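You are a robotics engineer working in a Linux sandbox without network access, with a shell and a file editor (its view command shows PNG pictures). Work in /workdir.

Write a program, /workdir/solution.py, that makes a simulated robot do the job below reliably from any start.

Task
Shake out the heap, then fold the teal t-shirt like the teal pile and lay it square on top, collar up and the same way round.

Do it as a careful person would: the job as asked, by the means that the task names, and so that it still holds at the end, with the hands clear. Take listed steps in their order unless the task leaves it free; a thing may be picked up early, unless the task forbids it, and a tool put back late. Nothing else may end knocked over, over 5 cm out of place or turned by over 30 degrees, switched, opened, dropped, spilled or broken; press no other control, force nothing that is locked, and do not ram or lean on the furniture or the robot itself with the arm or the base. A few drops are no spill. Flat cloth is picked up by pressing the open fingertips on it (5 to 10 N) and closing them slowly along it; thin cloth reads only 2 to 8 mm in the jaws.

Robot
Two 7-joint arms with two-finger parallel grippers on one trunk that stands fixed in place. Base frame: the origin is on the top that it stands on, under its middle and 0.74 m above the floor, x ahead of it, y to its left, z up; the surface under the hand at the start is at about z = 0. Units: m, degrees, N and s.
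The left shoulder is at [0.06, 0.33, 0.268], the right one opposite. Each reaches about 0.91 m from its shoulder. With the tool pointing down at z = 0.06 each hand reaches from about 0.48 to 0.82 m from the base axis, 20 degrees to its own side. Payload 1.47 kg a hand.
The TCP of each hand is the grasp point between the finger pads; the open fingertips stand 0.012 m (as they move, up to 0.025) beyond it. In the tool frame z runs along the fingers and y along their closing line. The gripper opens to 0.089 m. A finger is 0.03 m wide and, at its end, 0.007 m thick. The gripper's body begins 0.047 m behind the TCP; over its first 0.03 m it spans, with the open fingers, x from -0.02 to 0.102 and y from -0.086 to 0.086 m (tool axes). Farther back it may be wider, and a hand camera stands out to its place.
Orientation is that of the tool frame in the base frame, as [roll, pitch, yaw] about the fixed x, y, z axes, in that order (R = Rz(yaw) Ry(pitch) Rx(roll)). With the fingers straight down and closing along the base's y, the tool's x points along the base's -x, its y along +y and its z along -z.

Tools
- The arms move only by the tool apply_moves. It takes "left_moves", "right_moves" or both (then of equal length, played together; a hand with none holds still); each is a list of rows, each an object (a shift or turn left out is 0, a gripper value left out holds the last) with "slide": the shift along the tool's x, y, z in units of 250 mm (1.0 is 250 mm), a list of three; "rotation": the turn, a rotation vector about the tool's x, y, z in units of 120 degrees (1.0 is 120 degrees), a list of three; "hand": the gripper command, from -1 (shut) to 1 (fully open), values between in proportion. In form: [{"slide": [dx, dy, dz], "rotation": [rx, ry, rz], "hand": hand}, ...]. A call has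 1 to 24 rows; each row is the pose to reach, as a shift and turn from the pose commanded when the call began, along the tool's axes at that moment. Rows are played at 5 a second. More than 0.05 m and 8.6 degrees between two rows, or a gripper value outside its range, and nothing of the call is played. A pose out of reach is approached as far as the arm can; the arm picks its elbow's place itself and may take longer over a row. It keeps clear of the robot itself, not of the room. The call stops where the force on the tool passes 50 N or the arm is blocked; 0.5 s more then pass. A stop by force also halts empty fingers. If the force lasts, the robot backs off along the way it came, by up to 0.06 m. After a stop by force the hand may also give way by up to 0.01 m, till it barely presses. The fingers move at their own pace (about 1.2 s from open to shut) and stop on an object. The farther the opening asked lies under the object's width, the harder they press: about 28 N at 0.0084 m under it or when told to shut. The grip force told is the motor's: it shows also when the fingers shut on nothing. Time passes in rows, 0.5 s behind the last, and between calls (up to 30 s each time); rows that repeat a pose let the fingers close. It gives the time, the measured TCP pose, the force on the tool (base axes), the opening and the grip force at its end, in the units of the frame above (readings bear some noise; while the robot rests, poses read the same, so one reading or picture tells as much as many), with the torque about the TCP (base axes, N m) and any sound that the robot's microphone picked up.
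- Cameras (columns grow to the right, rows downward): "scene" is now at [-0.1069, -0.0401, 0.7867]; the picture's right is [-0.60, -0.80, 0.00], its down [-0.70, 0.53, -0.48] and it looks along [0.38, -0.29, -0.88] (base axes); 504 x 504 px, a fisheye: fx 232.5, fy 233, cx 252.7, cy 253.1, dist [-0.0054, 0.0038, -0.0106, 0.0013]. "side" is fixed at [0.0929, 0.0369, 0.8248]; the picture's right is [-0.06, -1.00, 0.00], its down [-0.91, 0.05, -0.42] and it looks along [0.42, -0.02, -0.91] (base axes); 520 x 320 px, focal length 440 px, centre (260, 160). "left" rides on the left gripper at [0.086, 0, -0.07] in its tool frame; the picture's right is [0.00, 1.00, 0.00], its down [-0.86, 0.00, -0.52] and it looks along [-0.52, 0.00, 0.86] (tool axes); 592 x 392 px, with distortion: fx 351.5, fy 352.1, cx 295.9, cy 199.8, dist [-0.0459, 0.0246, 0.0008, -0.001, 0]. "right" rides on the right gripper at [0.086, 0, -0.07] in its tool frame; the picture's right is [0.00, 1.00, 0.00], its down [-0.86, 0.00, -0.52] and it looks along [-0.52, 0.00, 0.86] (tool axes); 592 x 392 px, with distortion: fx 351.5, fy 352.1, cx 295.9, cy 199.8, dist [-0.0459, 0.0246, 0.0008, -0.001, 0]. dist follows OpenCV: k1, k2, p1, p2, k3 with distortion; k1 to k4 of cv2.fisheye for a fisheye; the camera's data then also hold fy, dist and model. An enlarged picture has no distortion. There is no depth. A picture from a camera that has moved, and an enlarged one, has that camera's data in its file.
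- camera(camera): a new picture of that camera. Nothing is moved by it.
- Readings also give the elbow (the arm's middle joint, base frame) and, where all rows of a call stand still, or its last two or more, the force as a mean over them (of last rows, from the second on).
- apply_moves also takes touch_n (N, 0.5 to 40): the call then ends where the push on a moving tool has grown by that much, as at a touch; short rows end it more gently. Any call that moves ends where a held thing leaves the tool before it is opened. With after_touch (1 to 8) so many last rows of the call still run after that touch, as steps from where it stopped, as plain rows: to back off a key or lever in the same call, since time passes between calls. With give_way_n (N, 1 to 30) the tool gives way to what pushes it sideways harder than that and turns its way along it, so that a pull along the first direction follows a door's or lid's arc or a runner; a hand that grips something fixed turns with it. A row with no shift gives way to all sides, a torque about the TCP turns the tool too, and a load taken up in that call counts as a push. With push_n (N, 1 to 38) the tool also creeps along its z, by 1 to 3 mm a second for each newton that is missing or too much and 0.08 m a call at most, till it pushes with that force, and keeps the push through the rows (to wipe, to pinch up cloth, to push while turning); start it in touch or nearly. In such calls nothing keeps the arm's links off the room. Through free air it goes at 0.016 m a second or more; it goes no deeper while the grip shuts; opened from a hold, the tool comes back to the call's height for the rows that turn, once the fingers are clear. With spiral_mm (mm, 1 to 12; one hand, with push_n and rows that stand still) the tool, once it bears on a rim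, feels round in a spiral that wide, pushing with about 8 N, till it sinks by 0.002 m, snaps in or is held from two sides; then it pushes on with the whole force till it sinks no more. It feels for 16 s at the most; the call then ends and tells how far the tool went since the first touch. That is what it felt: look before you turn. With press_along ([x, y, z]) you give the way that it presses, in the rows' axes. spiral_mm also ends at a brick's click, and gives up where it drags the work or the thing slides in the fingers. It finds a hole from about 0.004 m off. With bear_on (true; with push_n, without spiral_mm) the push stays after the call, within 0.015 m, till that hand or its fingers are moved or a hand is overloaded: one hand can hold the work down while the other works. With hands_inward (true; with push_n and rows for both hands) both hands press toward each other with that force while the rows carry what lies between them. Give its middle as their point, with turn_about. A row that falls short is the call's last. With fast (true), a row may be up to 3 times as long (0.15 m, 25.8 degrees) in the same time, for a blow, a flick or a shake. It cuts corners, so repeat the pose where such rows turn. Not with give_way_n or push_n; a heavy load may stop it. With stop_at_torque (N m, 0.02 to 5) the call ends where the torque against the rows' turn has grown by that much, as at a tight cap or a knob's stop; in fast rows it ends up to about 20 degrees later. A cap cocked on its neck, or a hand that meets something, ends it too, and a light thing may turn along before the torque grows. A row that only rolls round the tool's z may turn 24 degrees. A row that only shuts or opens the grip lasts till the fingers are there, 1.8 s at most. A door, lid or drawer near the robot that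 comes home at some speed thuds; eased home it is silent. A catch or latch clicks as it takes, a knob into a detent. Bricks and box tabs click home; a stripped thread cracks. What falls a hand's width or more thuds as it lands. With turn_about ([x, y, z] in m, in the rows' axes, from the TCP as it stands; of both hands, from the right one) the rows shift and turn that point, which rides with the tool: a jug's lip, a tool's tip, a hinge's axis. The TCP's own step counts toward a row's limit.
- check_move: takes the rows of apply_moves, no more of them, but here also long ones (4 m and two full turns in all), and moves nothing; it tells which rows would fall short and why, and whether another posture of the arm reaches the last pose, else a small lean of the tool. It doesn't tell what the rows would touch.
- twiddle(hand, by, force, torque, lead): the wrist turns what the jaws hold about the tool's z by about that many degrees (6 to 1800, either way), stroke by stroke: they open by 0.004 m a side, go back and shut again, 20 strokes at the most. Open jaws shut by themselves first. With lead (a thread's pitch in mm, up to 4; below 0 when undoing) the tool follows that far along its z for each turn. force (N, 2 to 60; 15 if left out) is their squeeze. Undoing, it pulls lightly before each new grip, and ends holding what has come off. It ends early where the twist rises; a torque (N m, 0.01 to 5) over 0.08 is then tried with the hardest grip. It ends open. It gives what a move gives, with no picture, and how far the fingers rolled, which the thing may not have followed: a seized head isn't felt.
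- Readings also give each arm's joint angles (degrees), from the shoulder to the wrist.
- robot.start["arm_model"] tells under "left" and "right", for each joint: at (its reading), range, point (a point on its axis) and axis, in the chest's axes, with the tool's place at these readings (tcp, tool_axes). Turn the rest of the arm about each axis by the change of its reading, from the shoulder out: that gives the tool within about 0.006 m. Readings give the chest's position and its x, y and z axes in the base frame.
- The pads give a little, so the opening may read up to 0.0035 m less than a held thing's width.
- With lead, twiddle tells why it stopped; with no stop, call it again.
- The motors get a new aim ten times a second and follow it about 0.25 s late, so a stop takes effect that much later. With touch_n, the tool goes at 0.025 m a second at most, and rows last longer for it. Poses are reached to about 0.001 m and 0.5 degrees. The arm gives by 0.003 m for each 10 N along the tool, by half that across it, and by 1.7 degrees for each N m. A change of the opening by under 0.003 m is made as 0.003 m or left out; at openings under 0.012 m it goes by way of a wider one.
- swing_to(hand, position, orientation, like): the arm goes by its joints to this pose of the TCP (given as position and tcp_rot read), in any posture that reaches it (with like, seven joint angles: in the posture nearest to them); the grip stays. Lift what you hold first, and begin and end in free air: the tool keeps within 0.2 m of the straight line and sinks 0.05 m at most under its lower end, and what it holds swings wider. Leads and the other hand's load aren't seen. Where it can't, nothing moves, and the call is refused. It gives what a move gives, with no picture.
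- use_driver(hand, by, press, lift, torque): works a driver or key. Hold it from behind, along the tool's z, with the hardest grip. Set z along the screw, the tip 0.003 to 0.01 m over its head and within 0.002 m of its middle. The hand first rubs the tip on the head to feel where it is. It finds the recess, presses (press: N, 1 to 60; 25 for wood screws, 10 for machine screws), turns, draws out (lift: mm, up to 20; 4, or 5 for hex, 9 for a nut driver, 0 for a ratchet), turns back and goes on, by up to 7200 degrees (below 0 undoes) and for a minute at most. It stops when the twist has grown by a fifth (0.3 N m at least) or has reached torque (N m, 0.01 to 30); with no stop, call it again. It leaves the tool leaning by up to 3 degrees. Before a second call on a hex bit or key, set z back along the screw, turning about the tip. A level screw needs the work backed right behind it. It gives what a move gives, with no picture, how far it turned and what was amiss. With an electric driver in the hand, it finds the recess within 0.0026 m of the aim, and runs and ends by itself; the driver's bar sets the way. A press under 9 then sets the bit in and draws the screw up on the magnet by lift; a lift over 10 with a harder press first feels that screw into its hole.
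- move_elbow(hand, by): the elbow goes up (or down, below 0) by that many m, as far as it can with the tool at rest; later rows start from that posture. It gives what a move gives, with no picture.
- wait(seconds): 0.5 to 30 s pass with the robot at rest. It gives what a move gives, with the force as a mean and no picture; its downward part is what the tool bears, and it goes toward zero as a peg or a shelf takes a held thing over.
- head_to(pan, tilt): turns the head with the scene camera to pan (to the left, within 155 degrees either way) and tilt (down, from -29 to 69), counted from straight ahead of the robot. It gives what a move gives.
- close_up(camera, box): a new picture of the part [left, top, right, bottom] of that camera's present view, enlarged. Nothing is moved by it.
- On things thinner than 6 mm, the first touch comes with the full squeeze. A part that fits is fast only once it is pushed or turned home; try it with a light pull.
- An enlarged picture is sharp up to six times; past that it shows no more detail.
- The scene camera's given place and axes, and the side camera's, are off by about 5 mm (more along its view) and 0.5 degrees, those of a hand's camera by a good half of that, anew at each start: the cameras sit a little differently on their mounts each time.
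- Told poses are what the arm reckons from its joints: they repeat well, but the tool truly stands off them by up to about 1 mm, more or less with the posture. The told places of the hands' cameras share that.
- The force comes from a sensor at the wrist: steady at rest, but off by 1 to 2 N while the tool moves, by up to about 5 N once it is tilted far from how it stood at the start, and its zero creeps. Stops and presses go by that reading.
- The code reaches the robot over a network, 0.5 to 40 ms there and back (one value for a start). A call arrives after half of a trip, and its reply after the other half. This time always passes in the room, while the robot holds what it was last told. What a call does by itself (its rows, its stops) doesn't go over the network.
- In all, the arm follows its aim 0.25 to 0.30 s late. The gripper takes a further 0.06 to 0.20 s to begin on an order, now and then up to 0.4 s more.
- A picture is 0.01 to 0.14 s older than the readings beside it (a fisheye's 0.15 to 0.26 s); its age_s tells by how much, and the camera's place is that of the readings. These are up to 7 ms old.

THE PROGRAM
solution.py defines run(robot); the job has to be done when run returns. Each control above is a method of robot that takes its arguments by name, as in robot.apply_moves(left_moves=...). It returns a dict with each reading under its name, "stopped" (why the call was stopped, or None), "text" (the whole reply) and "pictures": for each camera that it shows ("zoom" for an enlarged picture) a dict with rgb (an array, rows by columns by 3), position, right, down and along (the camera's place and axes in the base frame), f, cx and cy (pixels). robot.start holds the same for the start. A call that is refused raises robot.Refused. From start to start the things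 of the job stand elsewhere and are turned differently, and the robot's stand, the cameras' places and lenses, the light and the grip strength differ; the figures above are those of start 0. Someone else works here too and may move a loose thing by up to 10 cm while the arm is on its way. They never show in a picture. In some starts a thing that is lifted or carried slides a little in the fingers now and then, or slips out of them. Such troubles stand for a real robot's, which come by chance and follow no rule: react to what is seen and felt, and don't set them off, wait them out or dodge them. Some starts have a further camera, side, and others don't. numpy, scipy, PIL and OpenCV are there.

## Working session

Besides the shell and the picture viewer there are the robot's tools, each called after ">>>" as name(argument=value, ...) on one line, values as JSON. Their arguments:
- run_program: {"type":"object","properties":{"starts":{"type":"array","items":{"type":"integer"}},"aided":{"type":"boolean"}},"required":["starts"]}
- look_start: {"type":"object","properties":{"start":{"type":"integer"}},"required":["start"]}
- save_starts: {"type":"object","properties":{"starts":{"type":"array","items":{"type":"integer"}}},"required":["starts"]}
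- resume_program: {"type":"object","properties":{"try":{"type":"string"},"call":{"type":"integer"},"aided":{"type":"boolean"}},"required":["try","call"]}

Start 0 reads:
time: 0.0
left_position: [0.4493, 0.1116, 0.2817]
left_tcp_rot: [-180.0, 0.0, 180.0]
left_force: [0.0, 0.0, 0.0]
left_ft_torque: [0.0, 0.0, 0.0]
left_gripper_width: 0.0888
left_gripper_force: 0.1
left_joint angles: [27.2, -6.1, 2.0, 114.8, 0.2, 71.3, -150.9]
left_elbow: [0.078, 0.3189, 0.5651]
right_position: [0.3525, -0.171, 0.3416]
right_tcp_rot: [-180.0, 0.0, -180.0]
right_force: [0.0, 0.0, 0.0]
right_ft_torque: [0.0, 0.0, 0.0]
right_gripper_width: 0.0888
right_gripper_force: 0.1
right_joint angles: [62.3, -31.9, -24.8, 124.5, -12.9, 85.2, -137.9]
right_elbow: [0.0259, -0.442, 0.542]
chest position: [0.0001, -0.0002, 0.268]
chest axes: [[1.0, 0.0, 0.0], [0.0, 1.0, 0.0], [0.0, 0.0, 1.0]]
head pan, tilt: [-37.1, 61.5]
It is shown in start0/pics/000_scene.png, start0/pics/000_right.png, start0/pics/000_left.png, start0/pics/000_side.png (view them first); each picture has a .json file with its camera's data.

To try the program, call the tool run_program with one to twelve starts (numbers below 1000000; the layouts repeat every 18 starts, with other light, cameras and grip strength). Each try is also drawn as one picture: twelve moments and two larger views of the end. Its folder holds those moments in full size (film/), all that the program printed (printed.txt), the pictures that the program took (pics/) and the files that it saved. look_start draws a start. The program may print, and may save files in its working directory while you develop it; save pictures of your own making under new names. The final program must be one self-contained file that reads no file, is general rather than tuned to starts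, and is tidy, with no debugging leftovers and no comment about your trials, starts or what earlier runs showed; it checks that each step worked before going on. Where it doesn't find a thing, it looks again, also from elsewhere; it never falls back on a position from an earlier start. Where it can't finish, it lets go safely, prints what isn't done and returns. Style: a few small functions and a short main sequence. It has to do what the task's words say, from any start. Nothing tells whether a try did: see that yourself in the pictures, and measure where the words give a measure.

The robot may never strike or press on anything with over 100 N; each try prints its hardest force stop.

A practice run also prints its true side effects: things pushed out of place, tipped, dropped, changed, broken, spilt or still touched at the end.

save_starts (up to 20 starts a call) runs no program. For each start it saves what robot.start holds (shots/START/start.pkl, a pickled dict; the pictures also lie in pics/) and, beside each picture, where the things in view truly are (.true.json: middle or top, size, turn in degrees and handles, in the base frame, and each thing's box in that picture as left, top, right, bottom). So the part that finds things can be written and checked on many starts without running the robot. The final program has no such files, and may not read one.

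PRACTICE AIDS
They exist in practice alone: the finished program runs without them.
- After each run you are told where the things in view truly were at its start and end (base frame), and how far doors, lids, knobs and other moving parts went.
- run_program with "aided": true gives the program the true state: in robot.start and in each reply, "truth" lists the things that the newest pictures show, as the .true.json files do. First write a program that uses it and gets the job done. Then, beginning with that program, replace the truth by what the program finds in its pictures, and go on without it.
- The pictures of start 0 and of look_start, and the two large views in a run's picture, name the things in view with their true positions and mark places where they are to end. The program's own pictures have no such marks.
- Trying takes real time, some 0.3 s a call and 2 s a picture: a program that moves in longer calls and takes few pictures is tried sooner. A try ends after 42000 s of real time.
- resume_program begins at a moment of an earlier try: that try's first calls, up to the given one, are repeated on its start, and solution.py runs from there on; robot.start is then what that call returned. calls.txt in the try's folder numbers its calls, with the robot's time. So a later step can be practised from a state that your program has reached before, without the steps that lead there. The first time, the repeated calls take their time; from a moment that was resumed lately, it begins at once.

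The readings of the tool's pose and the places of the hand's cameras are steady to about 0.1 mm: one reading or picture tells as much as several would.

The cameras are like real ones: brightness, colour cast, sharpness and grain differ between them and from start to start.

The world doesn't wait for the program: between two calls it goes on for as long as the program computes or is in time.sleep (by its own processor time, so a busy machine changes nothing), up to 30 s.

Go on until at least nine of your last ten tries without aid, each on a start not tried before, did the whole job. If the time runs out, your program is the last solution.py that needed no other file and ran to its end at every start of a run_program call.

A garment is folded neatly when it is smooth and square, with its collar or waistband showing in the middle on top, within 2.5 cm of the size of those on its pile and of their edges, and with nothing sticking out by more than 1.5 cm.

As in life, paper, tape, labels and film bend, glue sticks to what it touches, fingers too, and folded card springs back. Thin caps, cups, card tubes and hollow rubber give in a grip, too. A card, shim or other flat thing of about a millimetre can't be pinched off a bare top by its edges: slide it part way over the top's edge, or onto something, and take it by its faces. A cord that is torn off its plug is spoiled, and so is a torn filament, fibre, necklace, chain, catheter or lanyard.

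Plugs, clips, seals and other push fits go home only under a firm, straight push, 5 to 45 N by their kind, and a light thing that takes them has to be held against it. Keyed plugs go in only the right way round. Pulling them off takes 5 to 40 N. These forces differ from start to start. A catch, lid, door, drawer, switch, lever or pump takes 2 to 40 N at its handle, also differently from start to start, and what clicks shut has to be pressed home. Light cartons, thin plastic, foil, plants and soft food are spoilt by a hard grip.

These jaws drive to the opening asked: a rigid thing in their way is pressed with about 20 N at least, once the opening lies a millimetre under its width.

```bash
cd /workdir; ls -laR . | head -50; cat start0/pics/*.json; nproc; free -g; python3 -c "import cv2, scipy, numpy; print(cv2.__version__, scipy.__version__, numpy.__version__)"; pip list 2>/dev/null
```

```text
.:
total 16
drwxr-xr-x  4 agent agent 4096 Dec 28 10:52 .
drwxr-xr-x 22 root  root  4096 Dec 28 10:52 ..
drwxr-xr-x  2 agent agent 4096 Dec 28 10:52 pics
drwxr-xr-x  3 agent agent 4096 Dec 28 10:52 start0

./pics:
total 8
drwxr-xr-x 2 agent agent 4096 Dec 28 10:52 .
drwxr-xr-x 4 agent agent 4096 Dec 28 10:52 ..

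./start0:
total 12
drwxr-xr-x 3 agent agent 4096 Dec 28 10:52 .
drwxr-xr-x 4 agent agent 4096 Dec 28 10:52 ..
drwxr-xr-x 2 agent agent 4096 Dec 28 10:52 pics

./start0/pics:
total 1108
drwxr-xr-x 2 agent agent   4096 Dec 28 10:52 .
drwxr-xr-x 3 agent agent   4096 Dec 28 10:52 ..
-rw-r--r-- 1 agent agent    275 Jan  1  1970 000_left.json
-rw-r--r-- 1 agent agent 306717 Jan  1  1970 000_left.png
-rw-r--r-- 1 agent agent    276 Jan  1  1970 000_right.json
-rw-r--r-- 1 agent agent 259023 Jan  1  1970 000_right.png
-rw-r--r-- 1 agent agent    277 Jan  1  1970 000_scene.json
-rw-r--r-- 1 agent agent 320526 Jan  1  1970 000_scene.png
-rw-r--r-- 1 agent agent    198 Jan  1  1970 000_side.json
-rw-r--r-- 1 agent agent 213165 Jan  1  1970 000_side.png
{"position": [0.3623, 0.1118, 0.3521], "right": [0.0001, 1.0, -0.0001], "down": [0.8565, -0.0001, 0.5163], "along": [0.5163, -0.0001, -0.8565], "f": 351.5, "cx": 295.9, "cy": 199.8, "fy": 352.1, "dist": [-0.0459, 0.0246, 0.0008, -0.001, 0], "model": "radial", "age_s": 0.097}{"position": [0.2674, -0.1716, 0.4112], "right": [0.0018, 1.0, -0.0004], "down": [0.8562, -0.0014, 0.5166], "along": [0.5166, -0.0013, -0.8562], "f": 351.5, "cx": 295.9, "cy": 199.8, "fy": 352.1, "dist": [-0.0459, 0.0246, 0.0008, -0.001, 0], "model": "radial", "age_s": 0.121}{"position": [-0.1069, -0.0401, 0.7867], "right": [-0.6028, -0.7979, 0.0], "down": [-0.7013, 0.5298, -0.4769], "along": [0.3805, -0.2875, -0.879], "f": 232.5, "cx": 252.7, "cy": 253.1, "fy": 233.0, "dist": [-0.0054, 0.0038, -0.0106, 0.0013], "model": "fisheye", "age_s": 0.195}{"position": [0.0929, 0.0369, 0.8248], "right": [-0.059, -0.9983, 0.0], "down": [-0.9068, 0.0536, -0.4181], "along": [0.4174, -0.0247, -0.9084], "f": 439.6, "cx": 260.0, "cy": 160.0, "age_s": 0.103}2
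               total        used        free      shared  buff/cache   available
Mem:               3           0           3           0           0           3
Swap:              0           0           0
4.12.0 1.16.1 2.3.5
```

View /workdir/start0/pics/000_scene.png

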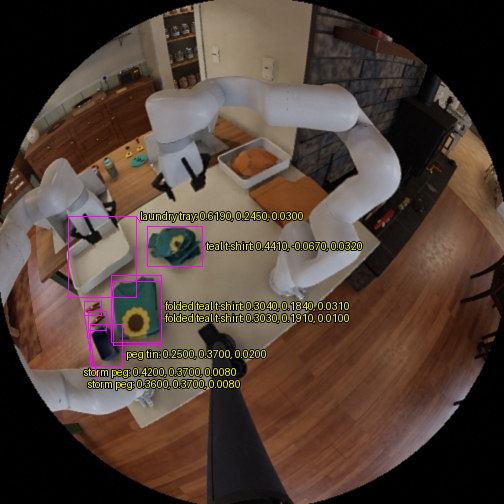

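View /workdir/start0/pics/000_right.png

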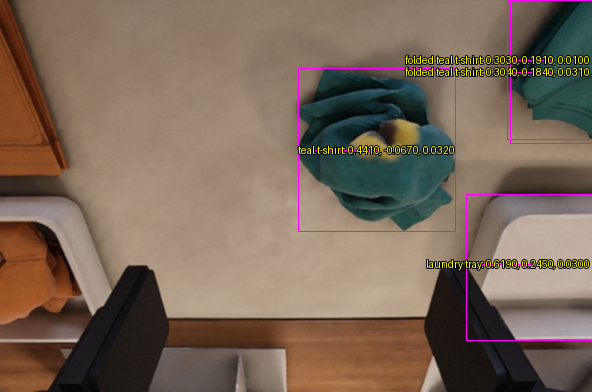

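View /workdir/start0/pics/000_left.png

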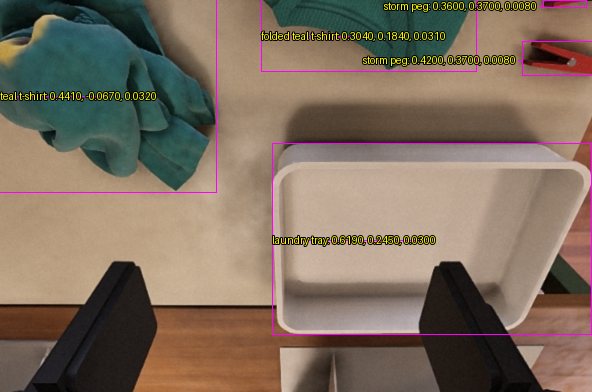

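View /workdir/start0/pics/000_side.png

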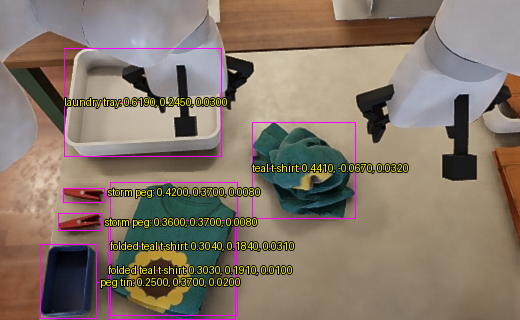

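>>> save_starts(starts=[0,1,2,3,4,5,6,7,8,9,10,11,12,13,14,15,16,17])

```text
shots/0: start.pkl, pics/000_scene.true.json, pics/000_right.true.json, pics/000_left.true.json, pics/000_side.true.json
shots/1: start.pkl, pics/000_scene.true.json, pics/000_right.true.json, pics/000_left.true.json, pics/000_side.true.json
shots/2: start.pkl, pics/000_scene.true.json, pics/000_right.true.json, pics/000_left.true.json, pics/000_side.true.json
shots/3: start.pkl, pics/000_scene.true.json, pics/000_right.true.json, pics/000_left.true.json, pics/000_side.true.json
shots/4: start.pkl, pics/000_scene.true.json, pics/000_right.true.json, pics/000_left.true.json, pics/000_side.true.json
shots/5: start.pkl, pics/000_scene.true.json, pics/000_right.true.json, pics/000_left.true.json, pics/000_side.true.json
shots/6: start.pkl, pics/000_scene.true.json, pics/000_right.true.json, pics/000_left.true.json, pics/000_side.true.json
shots/7: start.pkl, pics/000_scene.true.json, pics/000_right.true.json, pics/000_left.true.json, pics/000_side.true.json
shots/8: start.pkl, pics/000_scene.true.json, pics/000_right.true.json, pics/000_left.true.json, pics/000_side.true.json
shots/9: start.pkl, pics/000_scene.true.json, pics/000_right.true.json, pics/000_left.true.json, pics/000_side.true.json
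shots/10: start.pkl, pics/000_scene.true.json, pics/000_right.true.json, pics/000_left.true.json, pics/000_side.true.json
shots/11: start.pkl, pics/000_scene.true.json, pics/000_right.true.json, pics/000_left.true.json, pics/000_side.true.json
shots/12: start.pkl, pics/000_scene.true.json, pics/000_right.true.json, pics/000_left.true.json, pics/000_side.true.json
shots/13: start.pkl, pics/000_scene.true.json, pics/000_right.true.json, pics/000_left.true.json, pics/000_side.true.json
shots/14: start.pkl, pics/000_scene.true.json, pics/000_right.true.json, pics/000_left.true.json, pics/000_side.true.json
shots/15: start.pkl, pics/000_scene.true.json, pics/000_right.true.json, pics/000_left.true.json, pics/000_side.true.json
shots/16: start.pkl, pics/000_scene.true.json, pics/000_right.true.json, pics/000_left.true.json, pics/000_side.true.json
shots/17: start.pkl, pics/000_scene.true.json, pics/000_right.true.json, pics/000_left.true.json, pics/000_side.true.json
```

```bash
cd /workdir; ls -R shots | head -40
```

```text
shots:
0
1
10
11
12
13
14
15
16
17
2
3
4
5
6
7
8
9

shots/0:
pics
start.pkl

shots/0/pics:
000_left.json
000_left.png
000_left.true.json
000_right.json
000_right.png
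000_right.true.json
000_scene.json
000_scene.png
000_scene.true.json
000_side.json
000_side.png
000_side.true.json

shots/1:
pics
```

```bash
cd /workdir; cat shots/0/pics/000_scene.true.json; echo; python3 -c "
import pickle
s=pickle.load(open('shots/0/start.pkl','rb'))
for k,v in s.items():
    if k=='pictures':
        for c,p in v.items(): print(c,{a:(b if a!='rgb' else b.shape) for a,b in p.items()})
    else: print(k,v)
"
python3 -c "
import json,glob
for i in range(18):
    d={}
    for f in glob.glob(f'/workdir/shots/{i}/pics/*.true.json'):
        t=json.load(open(f))
        t=t if isinstance(t,list) else t.get('things',t)
        for o in t:
            o=dict(o); o.pop('box',None)
            d[json.dumps(o)]=1
    print(i)
    for k in sorted(d): print('   ',k)
"
```

```text
{"time_s": 0.0, "things": [{"name": "teal t-shirt", "centre": [0.441, -0.067, 0.032], "corners": [[0.39, -0.168, 0.004], [0.558, -0.019, 0.008], [0.485, 0.031, 0.002], [0.341, -0.138, 0.004]], "top_z": 0.111, "own_corners": [[0.445, -0.146, 0.001], [0.436, -0.074, 0.001], [0.539, -0.018, 0.001], [0.364, -0.122, 0.001]], "lies_open": 0.21, "neck": [0.463, 0.017, 0.005], "box": [147, 226, 202, 266]}, {"name": "folded teal t-shirt", "centre": [0.304, 0.184, 0.031], "size": [0.189, 0.229, 0.021], "yaw": -110.0, "tilt": 0, "foot_top_z": [0.021, 0.042], "box": [111, 275, 161, 342]}, {"name": "folded teal t-shirt", "centre": [0.303, 0.191, 0.01], "size": [0.189, 0.229, 0.021], "yaw": -113.0, "tilt": 0, "foot_top_z": [-0.002, 0.022], "box": [113, 281, 161, 345]}, {"name": "laundry tray", "centre": [0.619, 0.245, 0.03], "size": [0.3, 0.23, 0.06], "yaw": -90.0, "tilt": 0, "foot_top_z": [0.0, 0.06], "box": [68, 216, 136, 297]}, {"name": "storm peg", "centre": [0.42, 0.37, 0.008], "size": [0.076,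 0.02, 0.016], "yaw": -100.0, "tilt": 0, "foot_top_z": [0.0, 0.016], "box": [84, 301, 101, 315]}, {"name": "storm peg", "centre": [0.36, 0.37, 0.008], "size": [0.076, 0.02, 0.016], "yaw": -82.0, "tilt": 0, "foot_top_z": [0.0, 0.016], "box": [88, 311, 106, 330]}, {"name": "peg tin", "centre": [0.25, 0.37, 0.02], "size": [0.075, 0.12, 0.04], "yaw": -90.0, "tilt": 0, "foot_top_z": [0.0, 0.04], "box": [90, 324, 122, 366]}]}
stopped None
text time: 0.0
left_position: [0.4493, 0.1116, 0.2817]
left_tcp_rot: [-180.0, 0.0, 180.0]
left_force: [0.0, 0.0, 0.0]
left_ft_torque: [0.0, 0.0, 0.0]
left_gripper_width: 0.0888
left_gripper_force: 0.1
left_joint angles: [27.2, -6.1, 2.0, 114.8, 0.2, 71.3, -150.9]
left_elbow: [0.078, 0.3189, 0.5651]
right_position: [0.3525, -0.171, 0.3416]
right_tcp_rot: [-180.0, 0.0, -180.0]
right_force: [0.0, 0.0, 0.0]
right_ft_torque: [0.0, 0.0, 0.0]
right_gripper_width: 0.0888
right_gripper_force: 0.1
right_joint angles: [62.3, -31.9, -24.8, 124.5, -12.9, 85.2, -137.9]
right_elbow: [0.0259, -0.442, 0.542]
chest position: [0.0001, -0.0002, 0.268]
chest axes: [[1.0, 0.0, 0.0], [0.0, 1.0, 0.0], [0.0, 0.0, 1.0]]
head pan, tilt: [-37.1, 61.5]
time 0.0
left_position [0.4493, 0.1116, 0.2817]
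left_tcp_rot [-180.0, 0.0, 180.0]
left_force [0.0, 0.0, 0.0]
left_ft_torque [0.0, 0.0, 0.0]
left_gripper_width 0.0888
left_gripper_force 0.1
left_joint angles [27.2, -6.1, 2.0, 114.8, 0.2, 71.3, -150.9]
left_elbow [0.078, 0.3189, 0.5651]
right_position [0.3525, -0.171, 0.3416]
right_tcp_rot [-180.0, 0.0, -180.0]
right_force [0.0, 0.0, 0.0]
right_ft_torque [0.0, 0.0, 0.0]
right_gripper_width 0.0888
right_gripper_force 0.1
right_joint angles [62.3, -31.9, -24.8, 124.5, -12.9, 85.2, -137.9]
right_elbow [0.0259, -0.442, 0.542]
chest position [0.0001, -0.0002, 0.268]
chest axes [[1.0, 0.0, 0.0], [0.0, 1.0, 0.0], [0.0, 0.0, 1.0]]
head pan, tilt [-37.1, 61.5]
scene {'position': array([-0.1069, -0.0401,  0.7867]), 'right': array([-0.6028, -0.7979,  0.    ]), 'down': array([-0.7013,  0.5298, -0.4769]), 'along': array([ 0.3805, -0.2875, -0.879 ]), 'f': 232.5, 'cx': 252.7, 'cy': 253.1, 'fy': 233.0, 'dist': array([-0.0054,  0.0038, -0.0106,  0.0013]), 'model': 'fisheye', 'age_s': 0.195, 'rgb': (504, 504, 3)}
right {'position': array([ 0.2674, -0.1716,  0.4112]), 'right': array([ 1.8e-03,  1.0e+00, -4.0e-04]), 'down': array([ 0.8562, -0.0014,  0.5166]), 'along': array([ 0.5166, -0.0013, -0.8562]), 'f': 351.5, 'cx': 295.9, 'cy': 199.8, 'fy': 352.1, 'dist': array([-0.0459,  0.0246,  0.0008, -0.001 ,  0.    ]), 'model': 'radial', 'age_s': 0.121, 'rgb': (392, 592, 3)}
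left {'position': array([0.3623, 0.1118, 0.3521]), 'right': array([ 1.e-04,  1.e+00, -1.e-04]), 'down': array([ 8.565e-01, -1.000e-04,  5.163e-01]), 'along': array([ 5.163e-01, -1.000e-04, -8.565e-01]), 'f': 351.5, 'cx': 295.9, 'cy': 199.8, 'fy': 352.1, 'dist': array([-0.0459,  0.0246,  0.0008, -0.001 ,  0.    ]), 'model': 'radial', 'age_s': 0.097, 'rgb': (392, 592, 3)}
side {'position': array([0.0929, 0.0369, 0.8248]), 'right': array([-0.059 , -0.9983,  0.    ]), 'down': array([-0.9068,  0.0536, -0.4181]), 'along': array([ 0.4174, -0.0247, -0.9084]), 'f': 439.6, 'cx': 260.0, 'cy': 160.0, 'age_s': 0.103, 'rgb': (320, 520, 3)}
arm_model {'left': {'at': [27.15, -6.11, 2.04, 114.8, 0.23, 71.29, -150.85], 'range': [[-175.0, 175.0], [-116.0, 118.0], [-175.0, 175.0], [-3.0, 181.0], [-175.0, 175.0], [-95.0, 178.0], [-175.0, 175.0]], 'point': [[0.06, 0.33, 0.0], [0.06, 0.33, 0.0], [0.0323, 0.3442, 0.2914], [0.0778, 0.3188, 0.297], [0.3829, 0.1486, 0.2606], [0.3829, 0.1486, 0.2606], [0.4493, 0.1116, 0.1636]], 'axis': [[0.0, 0.0, -1.0], [0.4563, 0.8898, 0.0], [0.0947, -0.0485, -0.9943], [0.4875, 0.8731, 0.0038], [-0.8276, 0.4607, 0.3206], [0.4864, 0.8737, 0.0], [-0.0001, 0.0001, 1.0]], 'slides': [False, False, False, False, False, False, False], 'tcp': [0.4493, 0.1116, 0.0138], 'tool_axes': [[-1.0, -0.0008, -0.0001], [-0.0008, 1.0, -0.0001], [0.0001, -0.0001, -1.0]]}, 'right': {'at': [62.32, -31.93, -24.78, 124.46, -12.86, 85.17, -137.93], 'range': [[-175.0, 175.0], [-116.0, 118.0], [-175.0, 175.0], [-3.0, 181.0], [-175.0, 175.0], [-95.0, 178.0], [-175.0, 175.0]], 'point': [[0.06, -0.33, 0.0], [0.06, -0.33, 0.0], [-0.012, -0.4672, 0.2487], [0.0263, -0.4416, 0.2739], [0.2961, -0.2217, 0.3203], [0.2961, -0.2217, 0.3203], [0.3525, -0.1708, 0.2233]], 'axis': [[0.0, 0.0, 1.0], [-0.8856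, 0.4645, 0.0], [-0.2457, -0.4683, 0.8487], [-0.6388, 0.7367, 0.2216], [0.7401, 0.6671, -0.0844], [-0.6696, 0.7428, -0.0002], [0.0, -0.0003, -1.0]], 'slides': [False, False, False, False, False, False, False], 'tcp': [0.3525, -0.1708, 0.0735], 'tool_axes': [[-1.0, 0.0006, 0.0], [0.0006, 1.0, -0.0003], [0.0, -0.0003, -1.0]]}}
0
    {"name": "folded teal t-shirt", "centre": [0.303, 0.191, 0.01], "size": [0.189, 0.229, 0.021], "yaw": -113.0, "tilt": 0, "foot_top_z": [-0.002, 0.022]}
    {"name": "folded teal t-shirt", "centre": [0.304, 0.184, 0.031], "size": [0.189, 0.229, 0.021], "yaw": -110.0, "tilt": 0, "foot_top_z": [0.021, 0.042]}
    {"name": "laundry tray", "centre": [0.619, 0.245, 0.03], "size": [0.3, 0.23, 0.06], "yaw": -90.0, "tilt": 0, "foot_top_z": [0.0, 0.06]}
    {"name": "peg tin", "centre": [0.25, 0.37, 0.02], "size": [0.075, 0.12, 0.04], "yaw": -90.0, "tilt": 0, "foot_top_z": [0.0, 0.04]}
    {"name": "storm peg", "centre": [0.36, 0.37, 0.008], "size": [0.076, 0.02, 0.016], "yaw": -82.0, "tilt": 0, "foot_top_z": [0.0, 0.016]}
    {"name": "storm peg", "centre": [0.42, 0.37, 0.008], "size": [0.076, 0.02, 0.016], "yaw": -100.0, "tilt": 0, "foot_top_z": [0.0, 0.016]}
    {"name": "teal t-shirt", "centre": [0.441, -0.067, 0.032], "corners": [[0.39, -0.168, 0.004], [0.558, -0.019, 0.008], [0.485, 0.031, 0.002], [0.341, -0.138, 0.004]], "top_z": 0.111, "own_corners": [[0.445, -0.146, 0.001], [0.436, -0.074, 0.001], [0.539, -0.018, 0.001], [0.364, -0.122, 0.001]], "lies_open": 0.21, "neck": [0.463, 0.017, 0.005]}
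1
    {"name": "folded teal t-shirt", "centre": [0.318, 0.276, 0.01], "size": [0.189, 0.229, 0.021], "yaw": -93.0, "tilt": 0, "foot_top_z": [-0.002, 0.022]}
    {"name": "folded teal t-shirt", "centre": [0.319, 0.274, 0.031], "size": [0.189, 0.229, 0.021], "yaw": -91.0, "tilt": 0, "foot_top_z": [0.021, 0.042]}
    {"name": "laundry tray", "centre": [0.597, 0.339, 0.03], "size": [0.3, 0.23, 0.06], "yaw": -88.0, "tilt": 0, "foot_top_z": [0.0, 0.06]}
    {"name": "peg tin", "centre": [0.25, 0.47, 0.02], "size": [0.075, 0.12, 0.04], "yaw": -90.0, "tilt": 0, "foot_top_z": [0.0, 0.04]}
    {"name": "storm peg", "centre": [0.36, 0.47, 0.008], "size": [0.076, 0.02, 0.016], "yaw": -82.0, "tilt": 0, "foot_top_z": [0.0, 0.016]}
    {"name": "storm peg", "centre": [0.42, 0.47, 0.008], "size": [0.076, 0.02, 0.016], "yaw": -100.0, "tilt": 0, "foot_top_z": [0.0, 0.016]}
    {"name": "teal t-shirt", "centre": [0.441, 0.033, 0.032], "corners": [[0.39, -0.068, 0.004], [0.558, 0.081, 0.008], [0.485, 0.131, 0.002], [0.341, -0.038, 0.004]], "top_z": 0.111, "own_corners": [[0.445, -0.046, 0.001], [0.436, 0.026, 0.001], [0.539, 0.082, 0.001], [0.364, -0.022, 0.001]], "lies_open": 0.21, "neck": [0.463, 0.117, 0.005]}
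2
    {"name": "folded teal t-shirt", "centre": [0.328, 0.176, 0.031], "size": [0.189, 0.229, 0.021], "yaw": -85.0, "tilt": 0, "foot_top_z": [0.021, 0.042]}
    {"name": "folded teal t-shirt", "centre": [0.328, 0.182, 0.01], "size": [0.189, 0.229, 0.021], "yaw": -87.0, "tilt": 0, "foot_top_z": [-0.002, 0.022]}
    {"name": "laundry tray", "centre": [0.62, 0.26, 0.03], "size": [0.3, 0.23, 0.06], "yaw": -90.0, "tilt": 0, "foot_top_z": [0.0, 0.06]}
    {"name": "storm peg", "centre": [0.36, 0.37, 0.008], "size": [0.076, 0.02, 0.016], "yaw": -82.0, "tilt": 0, "foot_top_z": [0.0, 0.016]}
    {"name": "storm peg", "centre": [0.42, 0.37, 0.008], "size": [0.076, 0.02, 0.016], "yaw": -100.0, "tilt": 0, "foot_top_z": [0.0, 0.016]}
    {"name": "teal t-shirt", "centre": [0.441, -0.067, 0.032], "corners": [[0.39, -0.168, 0.004], [0.558, -0.019, 0.008], [0.485, 0.031, 0.002], [0.341, -0.138, 0.004]], "top_z": 0.111, "own_corners": [[0.445, -0.146, 0.001], [0.436, -0.074, 0.001], [0.539, -0.018, 0.001], [0.364, -0.122, 0.001]], "lies_open": 0.21, "neck": [0.463, 0.017, 0.005]}
3
    {"name": "folded teal t-shirt", "centre": [0.304, 0.184, 0.01], "size": [0.189, 0.229, 0.021], "yaw": -105.0, "tilt": 0, "foot_top_z": [-0.002, 0.022]}
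    {"name": "folded teal t-shirt", "centre": [0.306, 0.182, 0.031], "size": [0.189, 0.229, 0.021], "yaw": -103.0, "tilt": 0, "foot_top_z": [0.021, 0.042]}
    {"name": "laundry tray", "centre": [0.61, 0.212, 0.03], "size": [0.3, 0.23, 0.06], "yaw": -91.0, "tilt": 0, "foot_top_z": [0.0, 0.06]}
    {"name": "peg tin", "centre": [0.25, 0.37, 0.02], "size": [0.075, 0.12, 0.04], "yaw": -90.0, "tilt": 0, "foot_top_z": [0.0, 0.04]}
    {"name": "storm peg", "centre": [0.36, 0.37, 0.008], "size": [0.076, 0.02, 0.016], "yaw": -82.0, "tilt": 0, "foot_top_z": [0.0, 0.016]}
    {"name": "storm peg", "centre": [0.42, 0.37, 0.008], "size": [0.076, 0.02, 0.016], "yaw": -100.0, "tilt": 0, "foot_top_z": [0.0, 0.016]}
    {"name": "teal t-shirt", "centre": [0.459, -0.073, 0.032], "corners": [[0.415, -0.172, 0.002], [0.559, -0.003, 0.004], [0.51, 0.028, 0.004], [0.342, -0.121, 0.008]], "top_z": 0.111, "own_corners": [[0.455, 0.006, 0.001], [0.464, -0.066, 0.001], [0.361, -0.123, 0.001], [0.536, -0.018, 0.001]], "lies_open": 0.2, "neck": [0.437, -0.157, 0.005]}
4
    {"name": "folded teal t-shirt", "centre": [0.323, 0.169, 0.01], "size": [0.189, 0.229, 0.021], "yaw": -100.0, "tilt": 0, "foot_top_z": [-0.002, 0.022]}
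    {"name": "folded teal t-shirt", "centre": [0.325, 0.172, 0.031], "size": [0.189, 0.229, 0.021], "yaw": -97.0, "tilt": 0, "foot_top_z": [0.021, 0.042]}
    {"name": "laundry tray", "centre": [0.61, 0.237, 0.03], "size": [0.3, 0.23, 0.06], "yaw": -92.0, "tilt": 0, "foot_top_z": [0.0, 0.06]}
    {"name": "storm peg", "centre": [0.36, 0.37, 0.008], "size": [0.076, 0.02, 0.016], "yaw": -82.0, "tilt": 0, "foot_top_z": [0.0, 0.016]}
    {"name": "storm peg", "centre": [0.42, 0.37, 0.008], "size": [0.076, 0.02, 0.016], "yaw": -100.0, "tilt": 0, "foot_top_z": [0.0, 0.016]}
    {"name": "teal t-shirt", "centre": [0.441, -0.067, 0.032], "corners": [[0.39, -0.168, 0.004], [0.558, -0.02, 0.008], [0.485, 0.031, 0.002], [0.341, -0.138, 0.004]], "top_z": 0.111, "own_corners": [[0.445, -0.146, 0.001], [0.436, -0.074, 0.001], [0.539, -0.018, 0.001], [0.364, -0.122, 0.001]], "lies_open": 0.21, "neck": [0.463, 0.017, 0.005]}
5
    {"name": "folded teal t-shirt", "centre": [0.287, 0.191, 0.01], "size": [0.189, 0.229, 0.021], "yaw": -100.0, "tilt": 0, "foot_top_z": [-0.002, 0.022]}
    {"name": "folded teal t-shirt", "centre": [0.288, 0.194, 0.031], "size": [0.189, 0.229, 0.021], "yaw": -97.0, "tilt": 0, "foot_top_z": [0.021, 0.042]}
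    {"name": "laundry tray", "centre": [0.61, 0.256, 0.03], "size": [0.3, 0.23, 0.06], "yaw": -89.0, "tilt": 0, "foot_top_z": [0.0, 0.06]}
    {"name": "peg tin", "centre": [0.25, 0.37, 0.02], "size": [0.075, 0.12, 0.04], "yaw": -90.0, "tilt": 0, "foot_top_z": [0.0, 0.04]}
    {"name": "storm peg", "centre": [0.36, 0.37, 0.008], "size": [0.076, 0.02, 0.016], "yaw": -82.0, "tilt": 0, "foot_top_z": [0.0, 0.016]}
    {"name": "storm peg", "centre": [0.42, 0.37, 0.008], "size": [0.076, 0.02, 0.016], "yaw": -100.0, "tilt": 0, "foot_top_z": [0.0, 0.016]}
    {"name": "teal t-shirt", "centre": [0.441, -0.067, 0.032], "corners": [[0.39, -0.168, 0.004], [0.558, -0.019, 0.008], [0.485, 0.031, 0.002], [0.341, -0.138, 0.004]], "top_z": 0.111, "own_corners": [[0.445, -0.146, 0.001], [0.436, -0.074, 0.001], [0.539, -0.018, 0.001], [0.364, -0.122, 0.001]], "lies_open": 0.21, "neck": [0.463, 0.017, 0.005]}
6
    {"name": "folded teal t-shirt", "centre": [0.292, 0.246, 0.01], "size": [0.189, 0.229, 0.021], "yaw": -78.0, "tilt": 0, "foot_top_z": [-0.002, 0.022]}
    {"name": "folded teal t-shirt", "centre": [0.293, 0.237, 0.031], "size": [0.189, 0.229, 0.021], "yaw": -76.0, "tilt": 0, "foot_top_z": [0.021, 0.042]}
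    {"name": "laundry tray", "centre": [0.57, 0.31, 0.03], "size": [0.3, 0.23, 0.06], "yaw": -90.0, "tilt": 0, "foot_top_z": [0.0, 0.06]}
    {"name": "storm peg", "centre": [0.31, 0.42, 0.008], "size": [0.076, 0.02, 0.016], "yaw": -82.0, "tilt": 0, "foot_top_z": [0.0, 0.016]}
    {"name": "storm peg", "centre": [0.37, 0.42, 0.008], "size": [0.076, 0.02, 0.016], "yaw": -100.0, "tilt": 0, "foot_top_z": [0.0, 0.016]}
    {"name": "teal t-shirt", "centre": [0.391, -0.017, 0.032], "corners": [[0.34, -0.118, 0.004], [0.508, 0.03, 0.008], [0.435, 0.081, 0.002], [0.291, -0.088, 0.004]], "top_z": 0.111, "own_corners": [[0.395, -0.096, 0.001], [0.386, -0.024, 0.001], [0.489, 0.032, 0.001], [0.314, -0.072, 0.001]], "lies_open": 0.21, "neck": [0.413, 0.067, 0.005]}
7
    {"name": "folded teal t-shirt", "centre": [0.283, 0.279, 0.01], "size": [0.189, 0.229, 0.021], "yaw": -97.0, "tilt": 0, "foot_top_z": [-0.002, 0.022]}
    {"name": "folded teal t-shirt", "centre": [0.284, 0.28, 0.031], "size": [0.189, 0.229, 0.021], "yaw": -94.0, "tilt": 0, "foot_top_z": [0.021, 0.042]}
    {"name": "peg tin", "centre": [0.25, 0.47, 0.02], "size": [0.075, 0.12, 0.04], "yaw": -90.0, "tilt": 0, "foot_top_z": [0.0, 0.04]}
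    {"name": "storm peg", "centre": [0.36, 0.47, 0.008], "size": [0.076, 0.02, 0.016], "yaw": -82.0, "tilt": 0, "foot_top_z": [0.0, 0.016]}
    {"name": "teal t-shirt", "centre": [0.441, 0.033, 0.032], "corners": [[0.39, -0.068, 0.004], [0.558, 0.08, 0.008], [0.485, 0.131, 0.002], [0.341, -0.038, 0.004]], "top_z": 0.111, "own_corners": [[0.445, -0.046, 0.001], [0.436, 0.026, 0.001], [0.539, 0.082, 0.001], [0.364, -0.022, 0.001]], "lies_open": 0.21, "neck": [0.463, 0.117, 0.005]}
8
    {"name": "folded orange shorts", "centre": [0.309, -0.627, 0.008], "size": [0.317, 0.278, 0.016], "yaw": -91.0, "tilt": 0, "foot_top_z": [-0.003, 0.018]}
    {"name": "folded orange shorts", "centre": [0.329, -0.624, 0.024], "size": [0.317, 0.278, 0.016], "yaw": -89.0, "tilt": 0, "foot_top_z": [0.016, 0.032]}
    {"name": "folded teal t-shirt", "centre": [0.3, 0.171, 0.01], "size": [0.189, 0.229, 0.021], "yaw": -71.0, "tilt": 0, "foot_top_z": [-0.002, 0.022]}
    {"name": "folded teal t-shirt", "centre": [0.302, 0.167, 0.031], "size": [0.189, 0.229, 0.021], "yaw": -69.0, "tilt": 0, "foot_top_z": [0.021, 0.042]}
    {"name": "laundry tray", "centre": [0.603, 0.247, 0.03], "size": [0.3, 0.23, 0.06], "yaw": -93.0, "tilt": 0, "foot_top_z": [0.0, 0.06]}
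    {"name": "storm peg", "centre": [0.36, 0.37, 0.008], "size": [0.076, 0.02, 0.016], "yaw": -82.0, "tilt": 0, "foot_top_z": [0.0, 0.016]}
    {"name": "storm peg", "centre": [0.42, 0.37, 0.008], "size": [0.076, 0.02, 0.016], "yaw": -100.0, "tilt": 0, "foot_top_z": [0.0, 0.016]}
    {"name": "teal t-shirt", "centre": [0.441, -0.067, 0.032], "corners": [[0.39, -0.168, 0.004], [0.558, -0.02, 0.008], [0.485, 0.031, 0.002], [0.341, -0.138, 0.004]], "top_z": 0.111, "own_corners": [[0.445, -0.146, 0.001], [0.436, -0.074, 0.001], [0.539, -0.018, 0.001], [0.364, -0.122, 0.001]], "lies_open": 0.21, "neck": [0.463, 0.017, 0.005]}
9
    {"name": "folded teal t-shirt", "centre": [0.325, 0.201, 0.01], "size": [0.189, 0.229, 0.021], "yaw": -92.0, "tilt": 0, "foot_top_z": [-0.002, 0.022]}
    {"name": "folded teal t-shirt", "centre": [0.326, 0.198, 0.031], "size": [0.189, 0.229, 0.021], "yaw": -89.0, "tilt": 0, "foot_top_z": [0.021, 0.042]}
    {"name": "laundry tray", "centre": [0.593, 0.233, 0.03], "size": [0.3, 0.23, 0.06], "yaw": -88.0, "tilt": 0, "foot_top_z": [0.0, 0.06]}
    {"name": "peg tin", "centre": [0.25, 0.37, 0.02], "size": [0.075, 0.12, 0.04], "yaw": -90.0, "tilt": 0, "foot_top_z": [0.0, 0.04]}
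    {"name": "storm peg", "centre": [0.36, 0.37, 0.008], "size": [0.076, 0.02, 0.016], "yaw": -82.0, "tilt": 0, "foot_top_z": [0.0, 0.016]}
    {"name": "storm peg", "centre": [0.42, 0.37, 0.008], "size": [0.076, 0.02, 0.016], "yaw": -100.0, "tilt": 0, "foot_top_z": [0.0, 0.016]}
    {"name": "teal t-shirt", "centre": [0.441, -0.067, 0.032], "corners": [[0.39, -0.168, 0.004], [0.558, -0.02, 0.008], [0.485, 0.031, 0.002], [0.341, -0.138, 0.004]], "top_z": 0.111, "own_corners": [[0.445, -0.146, 0.001], [0.436, -0.074, 0.001], [0.539, -0.018, 0.001], [0.364, -0.122, 0.001]], "lies_open": 0.21, "neck": [0.463, 0.017, 0.005]}
10
    {"name": "folded orange shorts", "centre": [0.309, -0.627, 0.008], "size": [0.317, 0.278, 0.016], "yaw": -91.0, "tilt": 0, "foot_top_z": [-0.003, 0.018]}
    {"name": "folded orange shorts", "centre": [0.329, -0.624, 0.024], "size": [0.317, 0.278, 0.016], "yaw": -89.0, "tilt": 0, "foot_top_z": [0.016, 0.032]}
    {"name": "folded teal t-shirt", "centre": [0.344, 0.176, 0.031], "size": [0.189, 0.229, 0.021], "yaw": -83.0, "tilt": 0, "foot_top_z": [0.021, 0.042]}
    {"name": "folded teal t-shirt", "centre": [0.344, 0.184, 0.01], "size": [0.189, 0.229, 0.021], "yaw": -85.0, "tilt": 0, "foot_top_z": [-0.002, 0.022]}
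    {"name": "laundry tray", "centre": [0.615, 0.244, 0.03], "size": [0.3, 0.23, 0.06], "yaw": -91.0, "tilt": 0, "foot_top_z": [0.0, 0.06]}
    {"name": "laundry tray", "centre": [0.62, -0.62, 0.03], "size": [0.3, 0.23, 0.06], "yaw": -90.0, "tilt": 0, "foot_top_z": [0.0, 0.06]}
    {"name": "orange shorts", "centre": [0.613, -0.6, 0.038], "corners": [[0.576, -0.749, 0.006], [0.695, -0.723, 0.007], [0.668, -0.493, 0.005], [0.521, -0.525, 0.038]], "top_z": 0.119, "own_corners": [[0.568, -0.589, 0.005], [0.577, -0.719, 0.005], [0.681, -0.718, 0.01], [0.707, -0.57, 0.006]], "lies_open": 0.18, "neck": [0.634, -0.675, 0.005]}
    {"name": "peg tin", "centre": [0.25, 0.37, 0.02], "size": [0.075, 0.12, 0.04], "yaw": -90.0, "tilt": 0, "foot_top_z": [0.0, 0.04]}
    {"name": "storm peg", "centre": [0.36, 0.37, 0.008], "size": [0.076, 0.02, 0.016], "yaw": -82.0, "tilt": 0, "foot_top_z": [0.0, 0.016]}
    {"name": "storm peg", "centre": [0.42, 0.37, 0.008], "size": [0.076, 0.02, 0.016], "yaw": -100.0, "tilt": 0, "foot_top_z": [0.0, 0.016]}
    {"name": "teal t-shirt", "centre": [0.441, -0.067, 0.032], "corners": [[0.39, -0.168, 0.004], [0.558, -0.02, 0.008], [0.485, 0.031, 0.002], [0.341, -0.138, 0.004]], "top_z": 0.111, "own_corners": [[0.445, -0.146, 0.001], [0.436, -0.074, 0.001], [0.539, -0.018, 0.001], [0.364, -0.122, 0.001]], "lies_open": 0.21, "neck": [0.463, 0.017, 0.005]}
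11
    {"name": "folded teal t-shirt", "centre": [0.323, 0.197, 0.01], "size": [0.189, 0.229, 0.021], "yaw": -106.0, "tilt": 0, "foot_top_z": [-0.002, 0.022]}
    {"name": "folded teal t-shirt", "centre": [0.324, 0.196, 0.031], "size": [0.189, 0.229, 0.021], "yaw": -103.0, "tilt": 0, "foot_top_z": [0.021, 0.042]}
    {"name": "laundry tray", "centre": [0.607, 0.254, 0.03], "size": [0.3, 0.23, 0.06], "yaw": -89.0, "tilt": 0, "foot_top_z": [0.0, 0.06]}
    {"name": "peg tin", "centre": [0.25, 0.37, 0.02], "size": [0.075, 0.12, 0.04], "yaw": -90.0, "tilt": 0, "foot_top_z": [0.0, 0.04]}
    {"name": "storm peg", "centre": [0.36, 0.37, 0.008], "size": [0.076, 0.02, 0.016], "yaw": -82.0, "tilt": 0, "foot_top_z": [0.0, 0.016]}
    {"name": "storm peg", "centre": [0.42, 0.37, 0.008], "size": [0.076, 0.02, 0.016], "yaw": -100.0, "tilt": 0, "foot_top_z": [0.0, 0.016]}
    {"name": "teal t-shirt", "centre": [0.459, -0.073, 0.032], "corners": [[0.415, -0.172, 0.002], [0.559, -0.003, 0.004], [0.51, 0.028, 0.004], [0.342, -0.121, 0.008]], "top_z": 0.111, "own_corners": [[0.455, 0.006, 0.001], [0.464, -0.066, 0.001], [0.361, -0.123, 0.001], [0.536, -0.018, 0.001]], "lies_open": 0.2, "neck": [0.437, -0.157, 0.005]}
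12
    {"name": "folded teal t-shirt", "centre": [0.309, 0.175, 0.01], "size": [0.189, 0.229, 0.021], "yaw": -92.0, "tilt": 0, "foot_top_z": [-0.002, 0.022]}
    {"name": "folded teal t-shirt", "centre": [0.31, 0.172, 0.031], "size": [0.189, 0.229, 0.021], "yaw": -89.0, "tilt": 0, "foot_top_z": [0.021, 0.042]}
    {"name": "laundry tray", "centre": [0.608, 0.236, 0.03], "size": [0.3, 0.23, 0.06], "yaw": -94.0, "tilt": 0, "foot_top_z": [0.0, 0.06]}
    {"name": "peg tin", "centre": [0.25, 0.37, 0.02], "size": [0.075, 0.12, 0.04], "yaw": -90.0, "tilt": 0, "foot_top_z": [0.0, 0.04]}
    {"name": "storm peg", "centre": [0.36, 0.37, 0.008], "size": [0.076, 0.02, 0.016], "yaw": -82.0, "tilt": 0, "foot_top_z": [0.0, 0.016]}
    {"name": "storm peg", "centre": [0.42, 0.37, 0.008], "size": [0.076, 0.02, 0.016], "yaw": -100.0, "tilt": 0, "foot_top_z": [0.0, 0.016]}
    {"name": "teal t-shirt", "centre": [0.459, -0.073, 0.032], "corners": [[0.415, -0.172, 0.002], [0.559, -0.003, 0.004], [0.51, 0.028, 0.004], [0.342, -0.121, 0.008]], "top_z": 0.111, "own_corners": [[0.455, 0.006, 0.001], [0.464, -0.066, 0.001], [0.361, -0.123, 0.001], [0.536, -0.018, 0.001]], "lies_open": 0.2, "neck": [0.437, -0.157, 0.005]}
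13
    {"name": "folded teal t-shirt", "centre": [0.3, 0.145, 0.01], "size": [0.189, 0.229, 0.021], "yaw": -96.0, "tilt": 0, "foot_top_z": [-0.002, 0.022]}
    {"name": "folded teal t-shirt", "centre": [0.302, 0.146, 0.031], "size": [0.189, 0.229, 0.021], "yaw": -94.0, "tilt": 0, "foot_top_z": [0.021, 0.042]}
    {"name": "laundry tray", "centre": [0.602, 0.236, 0.03], "size": [0.3, 0.23, 0.06], "yaw": -96.0, "tilt": 0, "foot_top_z": [0.0, 0.06]}
    {"name": "peg tin", "centre": [0.25, 0.37, 0.02], "size": [0.075, 0.12, 0.04], "yaw": -90.0, "tilt": 0, "foot_top_z": [0.0, 0.04]}
    {"name": "storm peg", "centre": [0.36, 0.37, 0.008], "size": [0.076, 0.02, 0.016], "yaw": -82.0, "tilt": 0, "foot_top_z": [0.0, 0.016]}
    {"name": "storm peg", "centre": [0.42, 0.37, 0.008], "size": [0.076, 0.02, 0.016], "yaw": -100.0, "tilt": 0, "foot_top_z": [0.0, 0.016]}
    {"name": "teal t-shirt", "centre": [0.459, -0.073, 0.032], "corners": [[0.415, -0.172, 0.002], [0.559, -0.003, 0.004], [0.51, 0.028, 0.004], [0.342, -0.121, 0.008]], "top_z": 0.111, "own_corners": [[0.455, 0.006, 0.001], [0.464, -0.066, 0.001], [0.361, -0.123, 0.001], [0.536, -0.018, 0.001]], "lies_open": 0.2, "neck": [0.437, -0.157, 0.005]}
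14
    {"name": "folded teal t-shirt", "centre": [0.322, 0.145, 0.031], "size": [0.189, 0.229, 0.021], "yaw": -83.0, "tilt": 0, "foot_top_z": [0.021, 0.042]}
    {"name": "folded teal t-shirt", "centre": [0.322, 0.152, 0.01], "size": [0.189, 0.229, 0.021], "yaw": -86.0, "tilt": 0, "foot_top_z": [-0.002, 0.022]}
    {"name": "laundry tray", "centre": [0.605, 0.221, 0.03], "size": [0.3, 0.23, 0.06], "yaw": -89.0, "tilt": 0, "foot_top_z": [0.0, 0.06]}
    {"name": "storm peg", "centre": [0.36, 0.37, 0.008], "size": [0.076, 0.02, 0.016], "yaw": -82.0, "tilt": 0, "foot_top_z": [0.0, 0.016]}
    {"name": "storm peg", "centre": [0.42, 0.37, 0.008], "size": [0.076, 0.02, 0.016], "yaw": -100.0, "tilt": 0, "foot_top_z": [0.0, 0.016]}
    {"name": "teal t-shirt", "centre": [0.441, -0.067, 0.032], "corners": [[0.39, -0.168, 0.004], [0.558, -0.02, 0.008], [0.485, 0.031, 0.002], [0.341, -0.138, 0.004]], "top_z": 0.111, "own_corners": [[0.445, -0.146, 0.001], [0.436, -0.074, 0.001], [0.539, -0.018, 0.001], [0.364, -0.122, 0.001]], "lies_open": 0.21, "neck": [0.463, 0.017, 0.005]}
15
    {"name": "folded teal t-shirt", "centre": [0.347, 0.146, 0.031], "size": [0.189, 0.229, 0.021], "yaw": -87.0, "tilt": 0, "foot_top_z": [0.021, 0.042]}
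    {"name": "folded teal t-shirt", "centre": [0.347, 0.151, 0.01], "size": [0.189, 0.229, 0.021], "yaw": -89.0, "tilt": 0, "foot_top_z": [-0.002, 0.022]}
    {"name": "laundry tray", "centre": [0.611, 0.251, 0.03], "size": [0.3, 0.23, 0.06], "yaw": -89.0, "tilt": 0, "foot_top_z": [0.0, 0.06]}
    {"name": "storm peg", "centre": [0.36, 0.37, 0.008], "size": [0.076, 0.02, 0.016], "yaw": -82.0, "tilt": 0, "foot_top_z": [0.0, 0.016]}
    {"name": "storm peg", "centre": [0.42, 0.37, 0.008], "size": [0.076, 0.02, 0.016], "yaw": -100.0, "tilt": 0, "foot_top_z": [0.0, 0.016]}
    {"name": "teal t-shirt", "centre": [0.441, -0.067, 0.032], "corners": [[0.39, -0.168, 0.004], [0.558, -0.02, 0.008], [0.485, 0.031, 0.002], [0.341, -0.138, 0.004]], "top_z": 0.111, "own_corners": [[0.445, -0.146, 0.001], [0.436, -0.074, 0.001], [0.539, -0.018, 0.001], [0.364, -0.122, 0.001]], "lies_open": 0.21, "neck": [0.463, 0.017, 0.005]}
16
    {"name": "folded teal t-shirt", "centre": [0.294, 0.16, 0.01], "size": [0.189, 0.229, 0.021], "yaw": -92.0, "tilt": 0, "foot_top_z": [-0.002, 0.022]}
    {"name": "folded teal t-shirt", "centre": [0.295, 0.157, 0.031], "size": [0.189, 0.229, 0.021], "yaw": -89.0, "tilt": 0, "foot_top_z": [0.021, 0.042]}
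    {"name": "laundry tray", "centre": [0.595, 0.228, 0.03], "size": [0.3, 0.23, 0.06], "yaw": -93.0, "tilt": 0, "foot_top_z": [0.0, 0.06]}
    {"name": "storm peg", "centre": [0.36, 0.37, 0.008], "size": [0.076, 0.02, 0.016], "yaw": -82.0, "tilt": 0, "foot_top_z": [0.0, 0.016]}
    {"name": "storm peg", "centre": [0.42, 0.37, 0.008], "size": [0.076, 0.02, 0.016], "yaw": -100.0, "tilt": 0, "foot_top_z": [0.0, 0.016]}
    {"name": "teal t-shirt", "centre": [0.459, -0.073, 0.032], "corners": [[0.415, -0.172, 0.002], [0.559, -0.003, 0.004], [0.51, 0.028, 0.004], [0.342, -0.121, 0.008]], "top_z": 0.111, "own_corners": [[0.455, 0.006, 0.001], [0.464, -0.066, 0.001], [0.361, -0.123, 0.001], [0.536, -0.018, 0.001]], "lies_open": 0.2, "neck": [0.437, -0.157, 0.005]}
17
    {"name": "folded orange shorts", "centre": [0.329, -0.624, 0.024], "size": [0.317, 0.278, 0.016], "yaw": -89.0, "tilt": 0, "foot_top_z": [0.016, 0.032]}
    {"name": "folded teal t-shirt", "centre": [0.298, 0.169, 0.01], "size": [0.189, 0.229, 0.021], "yaw": -106.0, "tilt": 0, "foot_top_z": [-0.002, 0.022]}
    {"name": "folded teal t-shirt", "centre": [0.3, 0.167, 0.031], "size": [0.189, 0.229, 0.021], "yaw": -104.0, "tilt": 0, "foot_top_z": [0.021, 0.042]}
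    {"name": "laundry tray", "centre": [0.599, 0.244, 0.03], "size": [0.3, 0.23, 0.06], "yaw": -91.0, "tilt": 0, "foot_top_z": [0.0, 0.06]}
    {"name": "peg tin", "centre": [0.25, 0.37, 0.02], "size": [0.075, 0.12, 0.04], "yaw": -90.0, "tilt": 0, "foot_top_z": [0.0, 0.04]}
    {"name": "storm peg", "centre": [0.36, 0.37, 0.008], "size": [0.076, 0.02, 0.016], "yaw": -82.0, "tilt": 0, "foot_top_z": [0.0, 0.016]}
    {"name": "storm peg", "centre": [0.42, 0.37, 0.008], "size": [0.076, 0.02, 0.016], "yaw": -100.0, "tilt": 0, "foot_top_z": [0.0, 0.016]}
    {"name": "teal t-shirt", "centre": [0.459, -0.073, 0.032], "corners": [[0.415, -0.172, 0.002], [0.559, -0.003, 0.004], [0.51, 0.028, 0.004], [0.342, -0.121, 0.008]], "top_z": 0.111, "own_corners": [[0.455, 0.006, 0.001], [0.464, -0.066, 0.001], [0.361, -0.123, 0.001], [0.536, -0.018, 0.001]], "lies_open": 0.2, "neck": [0.437, -0.157, 0.005]}
```

```bash
cd /workdir; mkdir -p tmp; python3 -c "
import cv2,numpy as np
for name,rng in (('a',range(0,9)),('b',range(9,18))):
    ims=[cv2.imread(f'shots/{i}/pics/000_scene.png') for i in rng]
    print([im.shape for im in ims])
    ims=[cv2.resize(im,(504,504)) for im in ims]
    cv2.imwrite(f'tmp/scene_{name}.png',np.vstack([np.hstack(ims[j*3:j*3+3]) for j in range(3)]))
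ims=[cv2.resize(cv2.imread(f'shots/{i}/pics/000_side.png'),(520,320)) for i in range(18)]
cv2.imwrite(f'tmp/side.png',np.vstack([np.hstack(ims[j*3:j*3+3]) for j in range(6)]))
"
```

```text
[(504, 504, 3), (504, 504, 3), (504, 504, 3), (504, 504, 3), (504, 504, 3), (504, 504, 3), (504, 504, 3), (504, 504, 3), (504, 504, 3)]
[(504, 504, 3), (504, 504, 3), (504, 504, 3), (504, 504, 3), (504, 504, 3), (504, 504, 3), (504, 504, 3), (504, 504, 3), (504, 504, 3)]
```

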